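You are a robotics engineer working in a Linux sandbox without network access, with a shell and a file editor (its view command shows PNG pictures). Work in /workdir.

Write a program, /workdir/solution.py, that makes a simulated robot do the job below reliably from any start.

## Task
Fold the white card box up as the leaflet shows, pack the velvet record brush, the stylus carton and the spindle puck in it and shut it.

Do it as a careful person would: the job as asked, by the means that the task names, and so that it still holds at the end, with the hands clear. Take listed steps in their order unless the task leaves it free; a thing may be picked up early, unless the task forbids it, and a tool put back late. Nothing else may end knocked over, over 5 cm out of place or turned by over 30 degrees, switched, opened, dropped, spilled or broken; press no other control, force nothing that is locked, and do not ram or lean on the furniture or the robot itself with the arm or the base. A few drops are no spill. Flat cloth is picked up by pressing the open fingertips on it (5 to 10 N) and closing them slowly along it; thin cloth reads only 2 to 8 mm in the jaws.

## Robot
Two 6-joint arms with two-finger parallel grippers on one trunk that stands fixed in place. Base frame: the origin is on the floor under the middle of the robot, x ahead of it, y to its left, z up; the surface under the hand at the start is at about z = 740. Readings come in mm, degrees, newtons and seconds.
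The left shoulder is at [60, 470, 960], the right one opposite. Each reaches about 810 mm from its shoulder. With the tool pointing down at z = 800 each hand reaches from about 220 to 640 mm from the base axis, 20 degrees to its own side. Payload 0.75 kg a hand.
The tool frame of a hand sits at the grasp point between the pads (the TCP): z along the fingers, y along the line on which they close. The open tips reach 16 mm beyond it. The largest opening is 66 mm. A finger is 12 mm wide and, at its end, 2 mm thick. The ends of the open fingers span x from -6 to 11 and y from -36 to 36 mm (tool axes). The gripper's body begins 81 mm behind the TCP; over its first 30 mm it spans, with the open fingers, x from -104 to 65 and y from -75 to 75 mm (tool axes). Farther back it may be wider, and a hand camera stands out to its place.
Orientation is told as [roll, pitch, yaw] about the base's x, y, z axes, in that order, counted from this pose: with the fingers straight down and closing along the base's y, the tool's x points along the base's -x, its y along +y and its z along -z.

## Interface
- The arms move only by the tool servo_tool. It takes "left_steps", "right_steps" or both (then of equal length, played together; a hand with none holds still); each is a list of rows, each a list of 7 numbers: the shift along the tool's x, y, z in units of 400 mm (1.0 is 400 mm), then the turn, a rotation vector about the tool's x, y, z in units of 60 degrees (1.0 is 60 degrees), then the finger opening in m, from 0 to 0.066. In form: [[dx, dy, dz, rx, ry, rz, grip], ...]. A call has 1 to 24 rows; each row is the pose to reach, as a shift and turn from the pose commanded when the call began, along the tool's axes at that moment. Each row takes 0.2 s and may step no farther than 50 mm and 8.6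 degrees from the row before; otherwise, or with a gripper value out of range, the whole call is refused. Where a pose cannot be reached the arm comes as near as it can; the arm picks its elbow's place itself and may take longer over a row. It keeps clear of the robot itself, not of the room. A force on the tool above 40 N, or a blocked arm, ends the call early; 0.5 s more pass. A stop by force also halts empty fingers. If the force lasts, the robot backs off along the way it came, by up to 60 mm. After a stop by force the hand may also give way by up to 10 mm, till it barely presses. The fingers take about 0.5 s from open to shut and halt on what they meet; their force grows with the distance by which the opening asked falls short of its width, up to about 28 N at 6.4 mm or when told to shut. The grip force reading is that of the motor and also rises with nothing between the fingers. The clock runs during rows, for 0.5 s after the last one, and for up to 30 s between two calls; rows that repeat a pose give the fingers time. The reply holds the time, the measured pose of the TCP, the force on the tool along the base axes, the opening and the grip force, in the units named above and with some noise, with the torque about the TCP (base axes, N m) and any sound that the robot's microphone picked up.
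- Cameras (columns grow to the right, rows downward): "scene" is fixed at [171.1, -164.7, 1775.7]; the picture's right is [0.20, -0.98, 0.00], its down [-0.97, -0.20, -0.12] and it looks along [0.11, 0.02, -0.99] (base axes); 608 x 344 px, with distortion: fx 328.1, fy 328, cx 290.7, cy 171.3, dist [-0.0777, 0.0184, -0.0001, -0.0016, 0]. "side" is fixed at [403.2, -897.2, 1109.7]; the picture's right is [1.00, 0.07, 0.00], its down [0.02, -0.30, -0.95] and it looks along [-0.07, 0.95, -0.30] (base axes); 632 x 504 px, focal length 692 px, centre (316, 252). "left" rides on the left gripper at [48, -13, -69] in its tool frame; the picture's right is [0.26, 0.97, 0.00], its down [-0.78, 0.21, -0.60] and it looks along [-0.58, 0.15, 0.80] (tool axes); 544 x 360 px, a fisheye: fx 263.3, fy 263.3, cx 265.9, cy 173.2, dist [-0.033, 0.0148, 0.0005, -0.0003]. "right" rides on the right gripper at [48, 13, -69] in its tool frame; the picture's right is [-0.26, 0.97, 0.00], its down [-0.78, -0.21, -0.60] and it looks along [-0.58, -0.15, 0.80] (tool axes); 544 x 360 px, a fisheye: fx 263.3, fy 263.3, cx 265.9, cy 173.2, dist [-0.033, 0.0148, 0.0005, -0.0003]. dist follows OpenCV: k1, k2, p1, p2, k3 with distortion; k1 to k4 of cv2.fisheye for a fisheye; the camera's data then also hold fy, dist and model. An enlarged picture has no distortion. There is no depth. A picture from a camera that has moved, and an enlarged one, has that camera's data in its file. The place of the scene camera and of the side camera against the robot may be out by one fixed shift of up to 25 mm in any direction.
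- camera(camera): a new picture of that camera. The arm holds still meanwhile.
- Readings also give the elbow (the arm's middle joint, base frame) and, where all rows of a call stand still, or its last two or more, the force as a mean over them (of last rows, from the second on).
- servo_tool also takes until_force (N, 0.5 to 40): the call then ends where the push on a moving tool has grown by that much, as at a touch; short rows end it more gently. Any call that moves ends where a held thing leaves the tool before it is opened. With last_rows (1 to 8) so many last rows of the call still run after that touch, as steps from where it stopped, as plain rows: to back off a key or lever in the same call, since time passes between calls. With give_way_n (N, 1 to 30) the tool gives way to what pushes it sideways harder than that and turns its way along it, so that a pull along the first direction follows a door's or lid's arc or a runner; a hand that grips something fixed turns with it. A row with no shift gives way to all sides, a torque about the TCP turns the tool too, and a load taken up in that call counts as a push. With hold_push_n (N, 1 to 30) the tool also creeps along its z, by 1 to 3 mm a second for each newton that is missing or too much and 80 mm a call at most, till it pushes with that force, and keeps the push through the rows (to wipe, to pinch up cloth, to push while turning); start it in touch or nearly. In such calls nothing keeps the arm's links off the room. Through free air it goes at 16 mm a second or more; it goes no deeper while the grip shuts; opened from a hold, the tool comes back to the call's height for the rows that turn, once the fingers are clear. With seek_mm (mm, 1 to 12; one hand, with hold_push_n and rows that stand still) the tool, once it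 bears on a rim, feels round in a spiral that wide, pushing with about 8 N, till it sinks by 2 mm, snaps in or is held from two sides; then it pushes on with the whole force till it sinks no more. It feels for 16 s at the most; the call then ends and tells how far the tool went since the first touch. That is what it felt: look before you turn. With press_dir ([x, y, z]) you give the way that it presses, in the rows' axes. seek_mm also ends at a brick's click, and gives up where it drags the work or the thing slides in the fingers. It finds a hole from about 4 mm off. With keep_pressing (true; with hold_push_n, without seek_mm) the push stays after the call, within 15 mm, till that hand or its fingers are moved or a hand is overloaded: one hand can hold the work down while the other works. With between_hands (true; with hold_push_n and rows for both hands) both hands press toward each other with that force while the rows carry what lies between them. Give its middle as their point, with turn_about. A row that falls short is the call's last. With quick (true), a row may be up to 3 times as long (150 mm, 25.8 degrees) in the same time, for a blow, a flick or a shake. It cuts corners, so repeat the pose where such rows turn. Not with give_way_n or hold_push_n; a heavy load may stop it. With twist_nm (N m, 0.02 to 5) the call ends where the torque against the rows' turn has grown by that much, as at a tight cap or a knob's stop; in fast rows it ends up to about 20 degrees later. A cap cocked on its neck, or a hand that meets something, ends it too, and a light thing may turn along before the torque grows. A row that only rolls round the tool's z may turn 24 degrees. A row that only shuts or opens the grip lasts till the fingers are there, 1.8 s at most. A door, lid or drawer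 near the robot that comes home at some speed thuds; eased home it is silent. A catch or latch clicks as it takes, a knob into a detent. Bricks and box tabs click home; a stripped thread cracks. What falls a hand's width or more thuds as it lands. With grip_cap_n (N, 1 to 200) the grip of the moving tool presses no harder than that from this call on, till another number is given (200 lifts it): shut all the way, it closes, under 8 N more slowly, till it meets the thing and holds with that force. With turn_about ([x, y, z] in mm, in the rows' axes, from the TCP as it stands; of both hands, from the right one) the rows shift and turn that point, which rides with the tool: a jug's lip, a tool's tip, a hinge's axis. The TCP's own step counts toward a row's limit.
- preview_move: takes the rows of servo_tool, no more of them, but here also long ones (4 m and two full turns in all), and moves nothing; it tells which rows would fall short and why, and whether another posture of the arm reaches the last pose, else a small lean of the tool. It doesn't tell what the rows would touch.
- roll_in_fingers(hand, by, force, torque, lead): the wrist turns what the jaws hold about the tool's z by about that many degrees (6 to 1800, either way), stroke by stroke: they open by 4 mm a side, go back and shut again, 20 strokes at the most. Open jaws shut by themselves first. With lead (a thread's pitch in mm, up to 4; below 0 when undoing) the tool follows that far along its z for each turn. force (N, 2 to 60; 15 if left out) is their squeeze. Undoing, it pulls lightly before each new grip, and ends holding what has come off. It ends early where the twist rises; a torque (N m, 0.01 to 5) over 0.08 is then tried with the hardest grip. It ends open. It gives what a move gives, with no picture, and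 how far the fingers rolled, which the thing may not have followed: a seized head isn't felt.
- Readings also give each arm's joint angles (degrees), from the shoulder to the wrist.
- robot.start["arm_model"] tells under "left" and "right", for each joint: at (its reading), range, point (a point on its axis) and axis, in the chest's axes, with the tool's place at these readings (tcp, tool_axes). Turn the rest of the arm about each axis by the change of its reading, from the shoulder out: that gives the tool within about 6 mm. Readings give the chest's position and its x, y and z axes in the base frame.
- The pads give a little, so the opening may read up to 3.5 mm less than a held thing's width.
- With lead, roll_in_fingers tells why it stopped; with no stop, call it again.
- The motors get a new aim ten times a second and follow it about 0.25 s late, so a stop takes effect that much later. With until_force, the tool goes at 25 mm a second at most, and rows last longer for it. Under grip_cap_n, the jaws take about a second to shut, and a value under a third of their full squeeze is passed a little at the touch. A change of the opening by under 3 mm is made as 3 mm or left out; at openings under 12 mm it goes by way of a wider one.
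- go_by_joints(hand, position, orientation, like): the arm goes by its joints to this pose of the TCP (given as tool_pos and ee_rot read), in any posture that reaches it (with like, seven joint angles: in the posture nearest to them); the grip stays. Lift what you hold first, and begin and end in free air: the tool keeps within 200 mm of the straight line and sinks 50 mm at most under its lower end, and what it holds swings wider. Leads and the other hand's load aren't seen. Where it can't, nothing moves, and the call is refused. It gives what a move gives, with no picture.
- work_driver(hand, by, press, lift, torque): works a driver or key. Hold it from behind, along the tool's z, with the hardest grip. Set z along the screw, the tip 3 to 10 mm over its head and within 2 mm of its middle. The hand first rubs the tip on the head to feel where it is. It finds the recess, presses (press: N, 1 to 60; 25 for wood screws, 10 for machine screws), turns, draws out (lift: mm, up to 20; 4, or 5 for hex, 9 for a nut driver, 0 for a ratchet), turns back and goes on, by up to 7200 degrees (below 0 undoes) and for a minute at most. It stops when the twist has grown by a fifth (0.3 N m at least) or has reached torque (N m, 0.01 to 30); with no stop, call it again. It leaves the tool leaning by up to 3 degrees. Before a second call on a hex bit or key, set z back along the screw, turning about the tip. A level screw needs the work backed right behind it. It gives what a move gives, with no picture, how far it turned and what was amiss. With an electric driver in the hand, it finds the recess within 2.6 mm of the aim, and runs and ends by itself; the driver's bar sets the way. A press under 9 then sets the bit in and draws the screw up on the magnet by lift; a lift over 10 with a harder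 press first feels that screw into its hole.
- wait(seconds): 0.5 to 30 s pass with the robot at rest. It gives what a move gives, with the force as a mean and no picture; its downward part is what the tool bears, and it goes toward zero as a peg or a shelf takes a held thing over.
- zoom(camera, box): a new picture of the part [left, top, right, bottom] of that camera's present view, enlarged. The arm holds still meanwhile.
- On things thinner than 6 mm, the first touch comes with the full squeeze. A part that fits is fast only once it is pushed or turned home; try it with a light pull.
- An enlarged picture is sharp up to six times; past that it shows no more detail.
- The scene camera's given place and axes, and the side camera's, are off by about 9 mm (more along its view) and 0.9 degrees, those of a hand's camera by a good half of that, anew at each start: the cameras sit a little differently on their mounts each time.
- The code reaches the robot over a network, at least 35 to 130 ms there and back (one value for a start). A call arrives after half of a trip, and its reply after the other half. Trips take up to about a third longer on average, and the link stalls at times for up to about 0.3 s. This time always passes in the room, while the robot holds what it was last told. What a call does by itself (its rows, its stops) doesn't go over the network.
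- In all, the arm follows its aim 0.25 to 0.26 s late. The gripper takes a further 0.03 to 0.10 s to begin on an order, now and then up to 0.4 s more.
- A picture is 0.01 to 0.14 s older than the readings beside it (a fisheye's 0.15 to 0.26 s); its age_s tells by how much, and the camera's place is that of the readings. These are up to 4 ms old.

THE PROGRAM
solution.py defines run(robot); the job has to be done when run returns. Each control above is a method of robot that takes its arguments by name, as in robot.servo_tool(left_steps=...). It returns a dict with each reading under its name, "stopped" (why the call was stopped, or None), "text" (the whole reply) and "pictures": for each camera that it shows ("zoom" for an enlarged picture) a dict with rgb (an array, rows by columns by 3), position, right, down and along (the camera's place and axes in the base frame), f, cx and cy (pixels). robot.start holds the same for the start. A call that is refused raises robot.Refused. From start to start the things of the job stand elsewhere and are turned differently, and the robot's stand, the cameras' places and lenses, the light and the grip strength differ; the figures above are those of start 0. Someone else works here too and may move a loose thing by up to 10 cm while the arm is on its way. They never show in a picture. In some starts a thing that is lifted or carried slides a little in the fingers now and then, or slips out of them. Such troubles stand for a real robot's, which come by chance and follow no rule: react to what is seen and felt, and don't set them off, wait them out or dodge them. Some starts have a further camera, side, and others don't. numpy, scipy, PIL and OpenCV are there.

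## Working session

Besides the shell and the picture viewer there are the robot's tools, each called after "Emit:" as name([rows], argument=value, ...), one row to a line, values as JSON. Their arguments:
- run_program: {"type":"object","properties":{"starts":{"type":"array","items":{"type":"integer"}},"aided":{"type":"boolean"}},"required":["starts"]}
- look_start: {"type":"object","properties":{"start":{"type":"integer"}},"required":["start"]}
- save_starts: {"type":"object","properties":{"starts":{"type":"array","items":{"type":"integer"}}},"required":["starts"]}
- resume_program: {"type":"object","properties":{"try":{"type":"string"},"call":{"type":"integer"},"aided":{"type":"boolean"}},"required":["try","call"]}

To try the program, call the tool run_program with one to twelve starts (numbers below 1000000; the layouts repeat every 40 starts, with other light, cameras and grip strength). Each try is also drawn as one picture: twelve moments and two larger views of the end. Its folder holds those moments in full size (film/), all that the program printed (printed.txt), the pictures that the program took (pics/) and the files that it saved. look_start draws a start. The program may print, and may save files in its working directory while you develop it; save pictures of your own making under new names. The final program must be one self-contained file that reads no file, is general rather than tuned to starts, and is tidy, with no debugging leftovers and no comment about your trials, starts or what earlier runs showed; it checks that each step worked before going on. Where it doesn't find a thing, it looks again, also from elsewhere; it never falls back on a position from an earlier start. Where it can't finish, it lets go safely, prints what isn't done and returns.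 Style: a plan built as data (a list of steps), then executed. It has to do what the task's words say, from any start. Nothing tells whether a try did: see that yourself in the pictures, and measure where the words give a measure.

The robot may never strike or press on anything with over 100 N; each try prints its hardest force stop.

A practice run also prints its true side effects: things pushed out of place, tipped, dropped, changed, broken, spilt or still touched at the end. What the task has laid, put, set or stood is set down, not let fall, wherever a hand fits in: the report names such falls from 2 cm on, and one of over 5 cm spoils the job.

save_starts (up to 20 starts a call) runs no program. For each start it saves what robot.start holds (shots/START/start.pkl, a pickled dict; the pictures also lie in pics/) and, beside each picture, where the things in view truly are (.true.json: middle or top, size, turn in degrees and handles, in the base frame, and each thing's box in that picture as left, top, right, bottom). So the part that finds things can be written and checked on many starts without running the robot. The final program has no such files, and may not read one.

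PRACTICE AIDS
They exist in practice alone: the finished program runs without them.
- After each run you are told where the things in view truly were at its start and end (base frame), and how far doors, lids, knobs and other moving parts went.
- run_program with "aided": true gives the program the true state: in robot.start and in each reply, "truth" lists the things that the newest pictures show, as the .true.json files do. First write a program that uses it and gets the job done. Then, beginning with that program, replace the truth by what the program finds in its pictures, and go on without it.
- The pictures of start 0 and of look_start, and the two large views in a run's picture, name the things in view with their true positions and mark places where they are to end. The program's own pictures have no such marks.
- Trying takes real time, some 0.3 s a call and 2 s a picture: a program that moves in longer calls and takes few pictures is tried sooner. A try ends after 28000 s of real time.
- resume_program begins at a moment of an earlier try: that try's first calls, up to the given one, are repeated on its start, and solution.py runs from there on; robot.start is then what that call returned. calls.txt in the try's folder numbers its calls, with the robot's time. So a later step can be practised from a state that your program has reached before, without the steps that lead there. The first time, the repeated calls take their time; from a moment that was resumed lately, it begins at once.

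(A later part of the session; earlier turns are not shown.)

View /workdir/runs/102_start29/film.png

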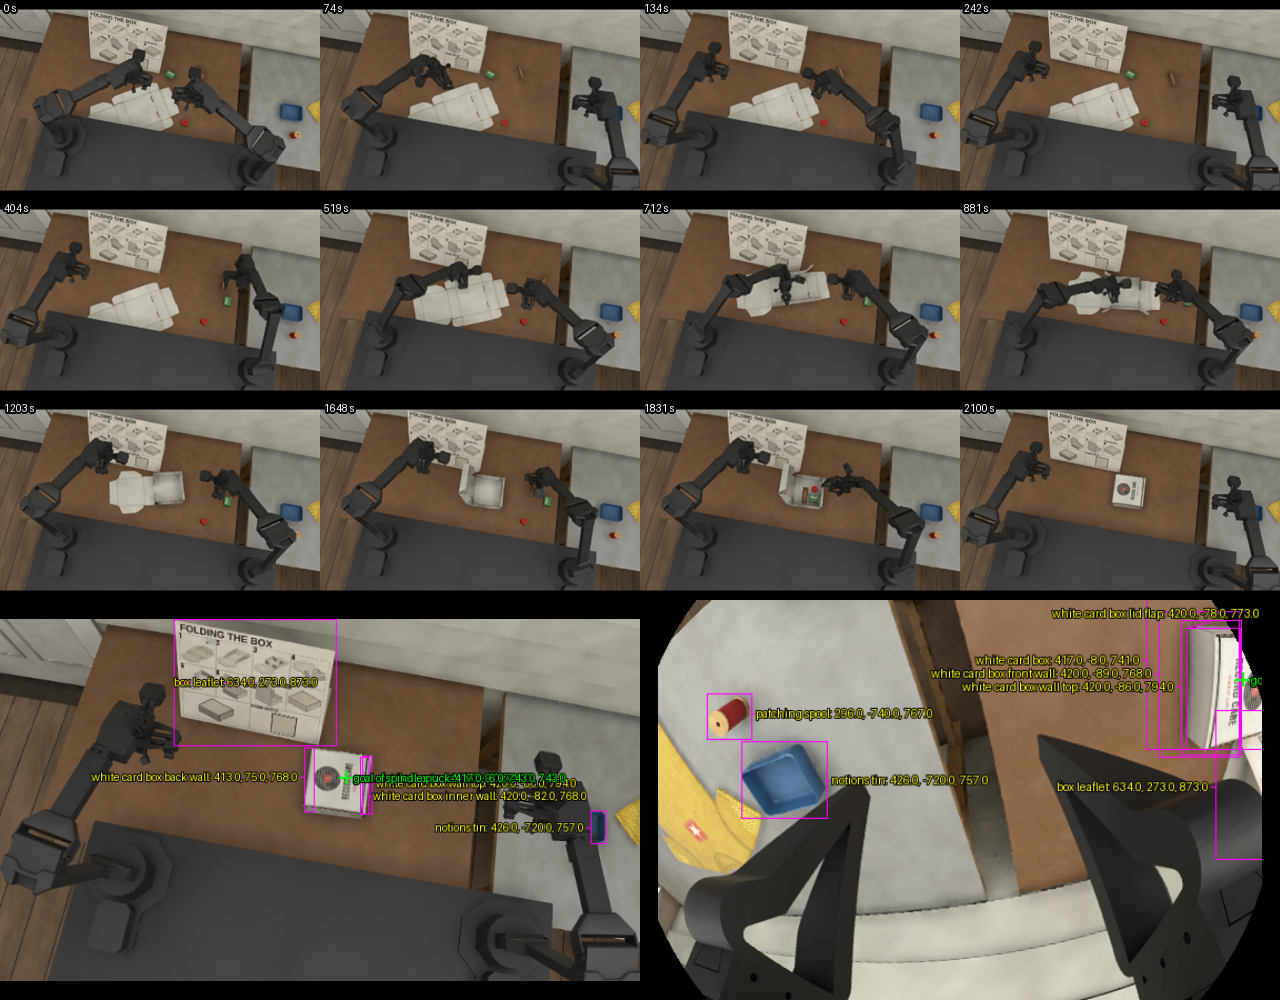

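```bash
cd /workdir && ls && wc -l src/*.py && cat runs/102_start29/printed.txt
```

```text
__pycache__
bak
dev
lg.sh
mk.sh
old
pics
runs
shots
solution.py
src
start0
v.sh
    94 src/a_head.py
   395 src/b_arm.py
   155 src/c_box.py
   293 src/d_eye.py
   136 src/e_room.py
   312 src/f_job.py
   184 src/g_items.py
   178 src/h_station.py
   391 src/i_fold.py
   218 src/j_lid.py
    61 src/k_plan.py
  2417 total
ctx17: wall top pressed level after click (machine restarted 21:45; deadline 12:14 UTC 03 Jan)
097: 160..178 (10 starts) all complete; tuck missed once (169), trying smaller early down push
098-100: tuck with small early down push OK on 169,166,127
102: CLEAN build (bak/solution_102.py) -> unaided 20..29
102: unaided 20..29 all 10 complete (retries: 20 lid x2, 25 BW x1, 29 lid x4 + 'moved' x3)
While trying to make room for folding: the fingers have missed the velvet record brush
While trying to pack the velvet record brush: the box has been moved
While trying to pack the velvet record brush: the box has been moved
While trying to pack the spindle puck: the box has been moved
While trying to shut the lid: the box is not seen where it should be
While trying to shut the lid: the box is not seen where it should be
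While trying to shut the lid: the box is not seen where it should be
While trying to shut the lid: the box is not seen where it should be
The box is folded, packed and shut.
```

```bash
cd /workdir && cat src/a_*.py src/b_*.py src/c_*.py
```

```text
"""Folds the white card box, packs the brush, the carton and the puck into it and shuts it.

Lengths are in mm, angles in degrees and forces in newtons. The box frame has its origin on the table
under the middle of the box's floor, x toward the right side wall and y toward the lid.
"""
import re
from collections import Counter
from contextlib import suppress
from copy import deepcopy
from dataclasses import dataclass, replace
from functools import cached_property
from itertools import islice, product

import cv2
import numpy as np
from scipy.linalg import block_diag
from scipy.spatial.transform import Rotation

HANDS = ("left", "right")
TABLE = 740.0
X, Y, Z = np.eye(3)


class Trouble(Exception):
    """A step that could not be done."""


class NoGrip(Trouble):
    """An item that lies where the fingers cannot take it."""


# ---------------------------------------------------------------- geometry

def unit(v):
    v = np.asarray(v, float)
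    return v / (np.linalg.norm(v, axis=-1, keepdims=True) + 1e-12)


def cosd(a):
    return np.cos(np.radians(a))


def sind(a):
    return np.sin(np.radians(a))


def wrap(a, period=360.0):
    return (a + period / 2) % period - period / 2


def Rx(a):
    c, s = cosd(a), sind(a)
    return np.array([[1, 0, 0], [0, c, -s], [0, s, c]])


def Ry(a):
    c, s = cosd(a), sind(a)
    return np.array([[c, 0, s], [0, 1, 0], [-s, 0, c]])


def Rz(a):
    c, s = cosd(a), sind(a)
    return np.array([[c, -s, 0], [s, c, 0], [0, 0, 1]])


def turn(vector):
    """Rotation matrix of a rotation vector in degrees."""
    return cv2.Rodrigues(np.radians(np.asarray(vector, float)))[0]


def turn_of(R):
    """Rotation vector, in degrees, of a rotation matrix."""
    return np.degrees(Rotation.from_matrix(R).as_rotvec())


@dataclass
class Frame:
    origin: np.ndarray
    axes: np.ndarray

    def __call__(self, *point):
        """Base coordinates of a point, or of an array of points, given in this frame."""
        return np.asarray(point[0] if len(point) == 1 else point, float) @ self.axes.T + self.origin

    def local(self, point):
        return (np.asarray(point, float) - self.origin) @ self.axes

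    def child(self, origin, axes):
        return Frame(self(origin), self.axes @ axes)


def on_table(x, y, yaw):
    return Frame(np.array([x, y, TABLE]), Rz(yaw))


# ---------------------------------------------------------------- the arms

SHOULDER = {"left": np.array([60.0, 470, 960]), "right": np.array([60.0, -470, 960])}
JOINT_SIGN = {"left": np.array([-1.0, 1, 1, -1, 1, -1]), "right": np.ones(6)}
UPPER_ARM, FOREARM, WRIST, ELBOW_BEND = 305.9, 300.0, 199.7, 11.2
JOINT_RANGE = np.array([[-175, 175], [-104, 70], [2, 178], [-175, 175], [-105, 126], [-175, 175.0]])
STIFFNESS = np.array([2.6, 4, 6, 2.7, 2.4, 2])      # N m per degree
DOWN = np.diag([-1.0, 1, -1])                       # the tool at roll, pitch and yaw zero
FLANGE = Ry(90)
TIP = np.array([3.5, 0, 17])                        # middle of the fingers' ends, tool frame
TIP_HALF_WIDTH = 5.0
WIDE = 66.0
REACH = 598.0                                       # of the wrist from the shoulder
MOST_LEAN = 75.5                                    # of the upper arm
PLATE_FRONT, PLATE_BOTTOM, PLATE_TOP = 180.0, 783.0, 833.0      # the plate that carries the arms
HAND_BODY = np.array([(x, side * y, z) for side in (1, -1) for x, y, z in
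                      [(20, 75, -81), (-20, 75, -81), (-104, 30, -81), (-125, 30, -130), (68, 30, -62)]], float)


def chain(hand, q):
    """Tool position, tool axes, and a point and the axis of each joint."""
    q = np.asarray(q, float) * JOINT_SIGN[hand]
    shoulder = SHOULDER[hand]
    upper = Rz(q[0]) @ Ry(q[1] + ELBOW_BEND)
    elbow = shoulder + upper[:, 2] * UPPER_ARM
    fore = upper @ Ry(q[2] - ELBOW_BEND - 90)
    wrist = elbow + fore[:, 0] * FOREARM
    rolled = fore @ Rx(q[3])
    bent = rolled @ Ry(q[4])
    R = bent @ Rx(q[5]) @ FLANGE
    points = np.array([shoulder, shoulder, elbow, wrist, wrist, wrist])
    axes = np.array([Z, upper[:, 1], upper[:, 1], fore[:, 0], rolled[:, 1], bent[:, 0]])
    return wrist + R[:, 2] * WRIST, R, points, axes * JOINT_SIGN[hand][:, None]


def forward(hand, q):
    return Frame(*chain(hand, q)[:2])


def arm_lean(w):
    """How far the upper arm leans forward when the wrist lies at w from the shoulder."""
    d = np.linalg.norm(w, axis=-1)
    return np.degrees(np.arccos(w[..., 2] / d)
                      - np.arccos(np.minimum((UPPER_ARM ** 2 + d * d - FOREARM ** 2) / (2 * UPPER_ARM * d), 1)))


def reach_to_spare(hand, wrist):
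    w = wrist - SHOULDER[hand]
    return np.minimum(REACH - np.linalg.norm(w, axis=-1), 3 * (MOST_LEAN - arm_lean(w)))


def inverse(hand, position, R, flipped=False):
    """Joint angles, elbow up, that bring the tool to this pose, or None."""
    w = position - R[:, 2] * WRIST - SHOULDER[hand]
    d = np.linalg.norm(w)
    if not 60 < d < UPPER_ARM + FOREARM - 1:
        return None
    waist, lean = np.degrees(np.arctan2(w[1], w[0])), arm_lean(w)
    bend = 180 - np.degrees(np.arccos((UPPER_ARM ** 2 + FOREARM ** 2 - d * d) / (2 * UPPER_ARM * FOREARM)))
    M = (Rz(waist) @ Ry(lean + bend - 90)).T @ R @ FLANGE.T
    s = -1 if flipped else 1
    wrist = np.degrees([np.arctan2(s * M[1, 0], -s * M[2, 0]), s * np.arccos(np.clip(M[0, 0], -1, 1)),
                        np.arctan2(s * M[0, 1], s * M[0, 2])])
    return np.r_[waist, lean - ELBOW_BEND, bend + ELBOW_BEND, wrist] * JOINT_SIGN[hand]


def joint_torques(hand, q, point, force):
    """Torques (N m) with which the joints exert a force at a point."""
    _, _, points, axes = chain(hand, q)
    return np.cross(axes, point - points) @ force / 1000


def own_weight(hand, q):
    """Torques (N m) that the arm's weight puts on its joints."""
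    _, R, points, axes = chain(hand, q)
    shoulder, elbow, wrist = points[1:4]
    torques = np.zeros(6)
    for at, mass, joints in (((shoulder + elbow) / 2, 0.8, 2), ((elbow + wrist) / 2, 0.7, 3),
                             (wrist + R[:, 2] * 80, 0.9, 6)):
        torques[:joints] -= 9.81e-3 * mass * np.cross(axes, at - points)[:joints, 2]
    return torques


class Slack:
    """How far each soft joint trails its command, by friction and by sag; learnt from free moves."""

    def __init__(self):
        self.terms = np.array([[0.16, 0, 0, 0], [0.55, 0.095, -0.19, 0], [0.25, 0.08, -0.13, 0],
                               [0.2, 0.1, -0.3, 0], [0.26, 0.1, -0.35, 0], [0.18, 0, 0, 0]])
        spread = np.array([[0.04, 0, 0, 0.03], [0.1, 0.015, 0.02, 0.1], [0.07, 0.015, 0.08, 0.15],
                           [0.03, 0.05, 0.1, 0.03], [0.04, 0.05, 0.1, 0.04], [0.03, 0, 0, 0.02]])
        self.doubt = [np.diag(row ** 2) for row in spread]

    @staticmethod
    def causes(way, weight, load):
        return np.c_[way, way * abs(load), weight, np.ones(6)]

    def __call__(self, way, weight, load):
        return (self.terms * self.causes(way, weight, load)).sum(1)

    def learn(self, joints, way, weight, trail):
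        causes = self.causes(way, weight, weight)
        for j in joints:
            gain = self.doubt[j] @ causes[j] / (causes[j] @ self.doubt[j] @ causes[j] + 0.2 ** 2)
            self.terms[j] += gain * np.clip(trail[j] - self.terms[j] @ causes[j], -0.8, 0.8)
            self.doubt[j] -= np.outer(gain, causes[j] @ self.doubt[j])


@dataclass
class Aim:
    """Where a hand is to be.

    point is where the end of one finger (finger: +1 or -1 along the tool's y) or the middle between
    them (0) is to lie, corner which of its corners (+1 or -1 along the tool's x; 0: its middle).
    span is the distance between the fingers, grip the opening asked for, push the force to exert.
    """
    point: np.ndarray
    axes: np.ndarray
    span: float = 0.0
    finger: float = 0.0
    corner: float = 0.0
    grip: float = None
    push: tuple = (0.0, 0.0, 0.0)

    @property
    def offset(self):
        return TIP + [self.corner * TIP_HALF_WIDTH, self.finger * self.span / 2, 0]

    @property
    def tool(self):
        return Frame(self.point - self.axes @ self.offset, self.axes)

    @property
    def wrist(self):
        return self.tool(0, 0, -WRIST)

    @property
    def opening(self):
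        return self.span if self.grip is None else self.grip

    @property
    def hull(self):
        """The outermost points of the hand."""
        tips = [TIP + [0, side * (self.span / 2 + 1.3), 0] for side in (1, -1)]
        return self.tool(np.vstack([tips, HAND_BODY]))

    def gap(self, points):
        """How far the nearest of some points lies outside the hand."""
        x, y, z = self.tool.local(points).T
        y, back = abs(y), TIP[2] - z
        fingers = [-back, back - 98, self.span / 2 - y, 0.9 * (y - self.span / 2 - 1.3 - 0.45 * back),
                   x - np.minimum(8.5 + 0.31 * back, 28), np.maximum(-1.5 - 0.58 * back, -38) - x]
        rail = [98 - back, y - 75, abs(x) - 30]
        block = [98 - back, y - 45, x - 65, -125 - x]
        camera = [72 - back, y - 35, abs(x - 50) - 22]
        return min(np.max(part, axis=0).min(initial=999) for part in (fingers, rail, block, camera))

    def moved(self, shift, **changes):
        return replace(self, point=self.point + shift, **changes)

    def seen_as(self, other):
        """The same pose, told by the point of the hand that the other aim uses."""
        same = replace(self, finger=other.finger, corner=other.corner)
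        return replace(same, point=self.tool(same.offset))

    def toward(self, other, t):
        start = self.seen_as(other)

        def mix(a, b):
            return np.asarray(a) * (1 - t) + np.asarray(b) * t

        return replace(other, point=mix(start.point, other.point), span=mix(self.span, other.span),
                       axes=self.axes @ turn(turn_of(self.axes.T @ other.axes) * t),
                       grip=mix(self.opening, other.opening), push=mix(self.push, other.push))


class Arm:
    """One arm: its readings, its calibration and what it was last told."""

    def __init__(self, hand, reply):
        self.hand = hand
        self.offsets = np.zeros(6)      # true joint angles less the readings
        self.mount = np.zeros(6)        # shift and turn of the hand's camera from its nominal place
        self.slack = Slack()
        self.bias = np.zeros(6)         # what the slack misses at this place
        self.way = np.zeros(6)          # the way each joint last moved
        self.lead = np.zeros(6)         # how far the command runs ahead to exert a push
        self.adrift = True              # whether the commanded pose is known only roughly
        self.read(reply)
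        self.aim, self.goal, self.sent = self.now(), self.q, self.q

    def read(self, reply):
        hand = self.hand
        coarse = np.array(reply[hand + "_joint angles"], float)[[0, 1, 3, 4, 5, 6]]
        R = Rotation.from_euler("xyz", reply[hand + "_ee_rot"], degrees=True).as_matrix() @ DOWN
        fine = inverse(hand, np.array(reply[hand + "_tool_pos"], float), R, coarse[4] < 0)
        self.q = coarse if fine is None or abs(fine - coarse).max() > 2 else fine
        self.force = np.array(reply[hand + "_wrist_force"], float)
        self.opening = reply[hand + "_opening"]
        self.squeeze = reply[hand + "_finger_force"]

    def halted(self):
        """Take it that the robot has told the arm to stay where it is."""
        weight = own_weight(self.hand, self.q)
        self.sent, self.adrift = self.q + 0.7 * self.slack(np.zeros(6), weight, weight), True

    def rebase(self):
        """Take the measured pose as the aim."""
        self.goal = self.q.copy()
        self.lead, self.way, self.bias = np.zeros((3, 6))
        self.aim = replace(self.now(), grip=self.aim.opening)

    @property
    def tool(self):
        return forward(self.hand, self.q + self.offsets)

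    def now(self, like=None):
        """The measured pose as an aim."""
        aim = Aim(self.tool(TIP), self.tool.axes, self.opening)
        return aim if like is None else aim.seen_as(like)

    def bodies(self):
        """The corners of convex bodies that enclose the upper arm, the forearm and the hand."""
        cube = 45 * np.array(list(product((-1, 1), repeat=3)))
        shoulder, elbow, wrist = (joint + cube for joint in chain(self.hand, self.q + self.offsets)[2][1:4])
        return [np.vstack(ends) for ends in ((shoulder, elbow), (elbow, wrist), (wrist, self.now().hull))]

    def solve(self, aim):
        """Joint readings at which the hand is at the aim, or None."""
        q = inverse(self.hand, aim.tool.origin, aim.axes)
        if q is None:
            return None
        q = q - self.offsets
        return q if ((q > JOINT_RANGE[:, 0] + 4) & (q < JOINT_RANGE[:, 1] - 4)).all() else None

    def command(self, q, aim):
        """Joint angles to ask for so that the soft joints come to rest at q and exert the aim's push."""
        effort = joint_torques(self.hand, q + self.offsets, aim.point, np.asarray(aim.push))
        lead, weight = effort / STIFFNESS, own_weight(self.hand, q)
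        self.way = np.clip(self.way + (q + lead - self.goal - self.lead) / 0.12, -1, 1)
        self.goal, self.lead, self.aim = q, lead, aim
        return q + lead + self.slack(self.way, weight, weight - effort) - self.bias

    def adopt(self):
        """Take the place where the hand has come to rest as its aim, and leave the command as it is."""
        self.aim = replace(self.now(self.aim), span=self.aim.span, grip=self.aim.grip, push=self.aim.push)
        self.bias += self.q - self.goal
        self.goal = self.q.copy()

    def line(self, aims, step, swing, start=None):
        """Straight stretches through the aims, as (joint angles, aim) for each row."""
        path, last = [], start or self.aim
        for aim in aims:
            n = max(np.linalg.norm(aim.point - last.seen_as(aim).point) / step,
                    np.linalg.norm(turn_of(last.axes.T @ aim.axes)) / swing,
                    np.linalg.norm(np.subtract(aim.push, last.push)) / 6, abs(aim.span - last.span) / 14, 1)
            n = int(np.ceil(n - 1e-6))
            path += [last.toward(aim, i / n) for i in range(1, n)] + [aim]
            last = aim
        path = [(self.solve(aim), aim) for aim in path]
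        if any(q is None for q, _ in path):
            raise Trouble(f"the {self.hand} hand does not reach {aims[-1].point.round()}")
        return path

    def sweep(self, start, aim):
        """Like line(), but straight in the joints' angles."""
        first, last = self.solve(start), self.solve(aim)
        if first is None or last is None:
            raise Trouble(f"the {self.hand} hand does not reach {aim.point.round()}")
        n = int(np.ceil(max(abs(last - first) @ [1 / 4.5, 1 / 4.5, 1 / 7.5, 1 / 14, 1 / 14, 1 / 14], 1)))
        return [(first + (last - first) * i / n, aim) for i in range(1, n + 1)]

    def lifted(self, aim, height):
        """The aim raised to at least this height, and drawn in as far as the arm's reach asks."""
        aim = aim.moved(Z * max(height - aim.point[2], 0), push=np.zeros(3))
        shifts = np.arange(150)[:, None] * unit(SHOULDER[self.hand] - aim.wrist)
        return aim.moved(shifts[np.argmax(reach_to_spare(self.hand, aim.wrist + shifts) > -2)])

    def rows(self, path):
        """Commanded joint angles and openings for a path, in steps that a row may take."""
        out, last = [], self.sent
        for q, aim in path:
            q = self.command(q, aim)
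            a, b = forward(self.hand, last), forward(self.hand, q)
            n = int(max(np.linalg.norm(b.origin - a.origin) / 42,
                        np.linalg.norm(turn_of(a.axes.T @ b.axes)) / 7.5)) + 1
            out += [(last + (q - last) * i / n, aim.opening) for i in range(1, n + 1)]
            last = q
        return out

    def steps(self, rows):
        """Rows as servo_tool takes them: shifts and turns from the pose last commanded."""
        start, steps = forward(self.hand, self.sent), []
        for self.sent, opening in rows:
            tool = forward(self.hand, self.sent)
            steps.append([*start.local(tool.origin) / 400, *turn_of(start.axes.T @ tool.axes) / 60,
                          np.clip(opening, 0, WIDE) / 1000])
        return np.array(steps).tolist()


class Arms:
    """Moves the two arms along aims."""

    def __init__(self, robot):
        self.robot = robot
        self.arm = {hand: Arm(hand, robot.start) for hand in HANDS}
        self.heard = ""

    def __getitem__(self, hand):
        return self.arm[hand]

    def take(self, reply):
        self.heard += str(reply.get("heard", ""))
        for arm in self.arm.values():
            arm.read(reply)

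    def wait(self, seconds):
        self.take(self.robot.wait(seconds=seconds))

    def anchor(self, hand):
        """Command an absolute pose close by, from which the relative rows can be reckoned."""
        arm = self.arm[hand]
        tool = forward(hand, arm.q)
        position = tool.origin + 4 * unit(SHOULDER[hand] - tool.origin)
        angles = Rotation.from_matrix(tool.axes @ DOWN).as_euler("xyz", degrees=True)
        self.take(self.robot.go_by_joints(hand=hand, position=position.tolist(), orientation=angles.tolist()))
        arm.rebase()
        arm.sent = inverse(hand, position, tool.axes, arm.q[4] < 0)
        arm.adrift = False

    def play(self, paths, rest=1, carrying=False, **options):
        """Run the hands' paths, stretched to the same length, and rest for some rows at their ends.

        The robot halts both hands when card slips from between the fingers; unless they carry something, they go on.
        """
        count = max(map(len, paths.values()))
        rows = {hand: self.arm[hand].rows([path[i * len(path) // count] for i in range(count)] + path[-1:] * rest)
                for hand, path in paths.items()}
        count, first, halts = max(map(len, rows.values())), 0, 0
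        while first < count:
            last = min(first + 24, count)
            steps = {hand + "_steps": self.arm[hand].steps([own[min(i, len(own) - 1)] for i in range(first, last)])
                     for hand, own in rows.items()}
            reply = self.robot.servo_tool(**steps, **options)
            self.take(reply)
            fault = reply["stopped"] or next((key for key in reply if "out of reach" in key), None)
            if not fault:
                first, options = last, {}
                continue
            slip = re.search(r"row (\d+).*left the tool", fault)
            halts += 1
            for hand, arm in self.arm.items():
                if any(arm.aim.push):
                    rows.setdefault(hand, [(arm.sent, arm.aim.opening)])
                arm.halted()
            if carrying or not slip or halts > 3:
                for arm in self.arm.values():
                    arm.rebase()
                raise Trouble(fault)
            first, options = max(first + int(slip[1]) - 2, 0), {}

    def move(self, hand, *aims, step=25.0, swing=6.0, **options):
        self.play({hand: self.arm[hand].line(aims, step, swing)}, **options)

    def move_both(self, aims, step, **options):
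        """Straight moves of the hands, each through its own aims, that begin and end together."""
        self.play({hand: self.arm[hand].line(own, step, 3.0) for hand, own in aims.items()}, **options)

    def stay(self, hand, rows=2, **options):
        arm = self.arm[hand]
        self.play({hand: [(arm.goal, arm.aim)]}, rows - 1, **options)

    def fly(self, hand, path):
        """A long move through free air, from which the joints' slack is learnt."""
        arm = self.arm[hand]
        arm.bias[:] = 0
        before = path[-2][0] if len(path) > 1 else arm.goal
        self.play({hand: path}, 2)
        if not arm.adrift:
            moving = np.flatnonzero(abs(arm.goal - before) > 0.12)
            arm.slack.learn(moving, arm.way, own_weight(hand, arm.q), arm.sent - arm.q)

    def settle(self, hand):
        """Nudge the joints if the hand has come to rest well off its aim."""
        arm = self.arm[hand]
        for _ in range(2):
            if np.linalg.norm((arm.tool(TIP) - arm.aim.tool(TIP)) * [1, 1, 0.7]) < 2.5:
                return
            error = arm.goal - arm.q
            off = abs(error) > [0.06, 0.06, 0.08, 0.15, 0.15, 0.3]
            arm.bias -= np.where(off, error, 0) * np.where(np.sign(error) != np.sign(arm.way), 0.5, 0.8)
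            arm.way = np.where(off, np.sign(error), arm.way)
            self.stay(hand)


# ---------------------------------------------------------------- the box

CARD = 3.0
WALL_TOP = 56.3                                     # height of the rolled front wall


@dataclass
class Panel:
    """A panel of the flat blank: its parent, the middle of its crease, the way it points from there."""
    parent: str
    crease: tuple
    heading: float
    outline: list

    @cached_property
    def flat(self):
        """Frame of the crease on the flat blank: x across the panel, y along the crease, z to the inside."""
        return Frame(np.array([*self.crease, CARD / 2]), Rz(self.heading))

    @cached_property
    def corners(self):
        return self.flat.local([(x, y, CARD / 2) for x, y in self.outline])

    @cached_property
    def length(self):
        return self.corners[:, 0].max()


def mirrored(outline, sx=-1, sy=1):
    return [(sx * x, sy * y) for x, y in outline][::sx * sy]


def both_halves(outline):
    return outline + mirrored(outline)


SIDE = [(86.6, -79.1), (140, -79.1), (140, 79.1), (86.6, 79.1)]
EAR = [(89.8, 78.2), (137.8, 78.2), (137.8, 119), (127.7, 138.6), (89.8, 138.6)]
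TAB = [(32, -196.5), (62.5, -196.5), (65, -193.4), (29.5, -193.4)]
WING = [(82, 141.5), (92, 143.5), (101, 150), (109, 159), (118, 173.5), (127.3, 191), (127.3, 264.3), (82, 281.4)]
PANELS = {
    "floor": Panel(None, (0, 0), 0, both_halves([(86.6, -81.6), (86.6, 81.6)])),
    "right side": Panel("floor", (86.6, 0), 0, SIDE),
    "left side": Panel("floor", (-86.6, 0), 180, mirrored(SIDE)),
    "right back ear": Panel("right side", (113.8, 78.2), 90, EAR),
    "left back ear": Panel("left side", (-113.8, 78.2), 90, mirrored(EAR)),
    "right front ear": Panel("right side", (113.8, -78.2), -90, mirrored(EAR, 1, -1)),
    "left front ear": Panel("left side", (-113.8, -78.2), -90, mirrored(EAR, -1, -1)),
    "front wall": Panel("floor", (0, -81.6), -90, both_halves([(88, -134.8), (88, -81.6)])),
    "wall top": Panel("front wall", (0, -134.8), -90, both_halves([(84.2, -141.4), (84.2, -134.8)])),
    "inner wall": Panel("wall top", (0, -141.4), -90, both_halves([(81.2, -193.4), (84, -141.4)])),
    "right tab": Panel("inner wall", (47, -193.4), -90, TAB),
    "left tab": Panel("inner wall", (-47, -193.4), -90, mirrored(TAB)),
    "back wall": Panel("floor", (0, 81.6), 90, both_halves([(87, 81.6), (87, 134.6)])),
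    "lid": Panel("back wall", (0, 134.6), 90, both_halves([(82.3, 134.6), (82.3, 288.8)])),
    "right wing": Panel("lid", (82, 228), 0, WING),
    "left wing": Panel("lid", (-82, 228), 180, mirrored(WING)),
    "flap": Panel("lid", (0, 288.8), 90, both_halves([(77.3, 288.8), (65.8, 333.4)])),
}
CREASES = [name for name, panel in PANELS.items() if panel.parent and not name.endswith("tab")]


def carried_by(*names):
    """These panels and all that hang on them."""
    found = []
    for name, panel in PANELS.items():
        if name in names or panel.parent in found:
            found.append(name)
    return found


class Solid:
    """A panel as a convex slab with white faces and dark cut edges, and points along its rims."""

    def __init__(self, name):
        panel = PANELS[name]
        creases = [other.flat for other in PANELS.values() if other.parent == name] + [panel.flat] * bool(panel.parent)
        normals, limits, white, rims = [Z, -Z], [CARD / 2] * 2, [True] * 2, []
        for a, b in zip(panel.corners, np.roll(panel.corners, -1, 0)):
            along, length = unit(b - a), np.linalg.norm(b - a)
            folded = any(abs(crease.local(panel.flat((a + b) / 2))[0]) < 1.2 for crease in creases)
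            normals.append(np.cross(along, Z))
            limits.append(normals[-1] @ a)
            white.append(folded)
            for s in np.linspace(3, length - 3, int(length / 6) * (length > 8)):
                rims += [[*(a + along * s + Z * z), *along, 0.9 if folded else 0.4] for z in (CARD / 2, -CARD / 2)]
        self.normals, self.limits, self.white, self.rims = map(np.array, (normals, limits, white, rims))

    def strike(self, origin, rays, up, shut):
        """How far each ray goes before it meets the slab, and whether it meets bright card there.

        Faces that overhang lie in the shade, and so does the inside of a box that is nearly shut.
        """
        slope = rays @ self.normals.T
        far = (self.limits - self.normals @ origin) / np.where(slope == 0, 1e-12, slope)
        entry = np.where(slope < 0, far, -np.inf)
        meets = (entry.max(1) < np.where(slope >= 0, far, np.inf).min(1)) & (entry.max(1) > 0)
        bright = self.white & (self.normals @ up > -0.1)
        bright[0] &= not shut
        return np.where(meets, entry.max(1), np.inf), bright[entry.argmax(1)]


SOLIDS = {name: Solid(name) for name in PANELS}


class Box:
    """The box at a place (x, y, yaw) with its creases folded by the given angles."""

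    def __init__(self, place=(0, 0, 0), angle=()):
        self.place = np.array(place, float)
        self.angle = {**dict.fromkeys(PANELS, 0.0), **dict(angle)}
        self.frame = on_table(*place)
        self.panels = {}

    @property
    def gape(self):
        """How far the lid stands open."""
        return 180 - self.angle["back wall"] - self.angle["lid"]

    def folded(self, angle):
        return Box(self.place, {**self.angle, **angle})

    def moved(self, place):
        return Box(place, self.angle)

    def crease(self, name):
        """Frame of a panel's crease, with x where the panel would lie if it were not folded."""
        panel = PANELS[name]
        if not panel.parent:
            return self.frame.child(panel.flat.origin, panel.flat.axes)
        parent = PANELS[panel.parent].flat
        return self.panel(panel.parent).child(parent.local(panel.flat.origin), parent.axes.T @ panel.flat.axes)

    def panel(self, name):
        if name not in self.panels:
            self.panels[name] = self.crease(name).child(np.zeros(3), Ry(-self.angle[name]))
        return self.panels[name]

    def corners(self):
        return np.vstack([self.panel(name)(panel.corners) for name, panel in PANELS.items()])

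    def rims(self):
        return np.vstack([self.panel(name)(solid.rims[::2, :3]) for name, solid in SOLIDS.items()])

    def strike(self, origin, rays):
        """How far each ray goes before it meets the box, and whether it meets white card there."""
        nearest, white = np.full(len(rays), np.inf), np.zeros(len(rays), bool)
        for name, solid in SOLIDS.items():
            panel = self.panel(name)
            far, pale = solid.strike(panel.local(origin), rays @ panel.axes, panel.axes[2], self.gape < 38)
            white = np.where(far < nearest, pale, white)
            nearest = np.minimum(far, nearest)
        return nearest, white
```

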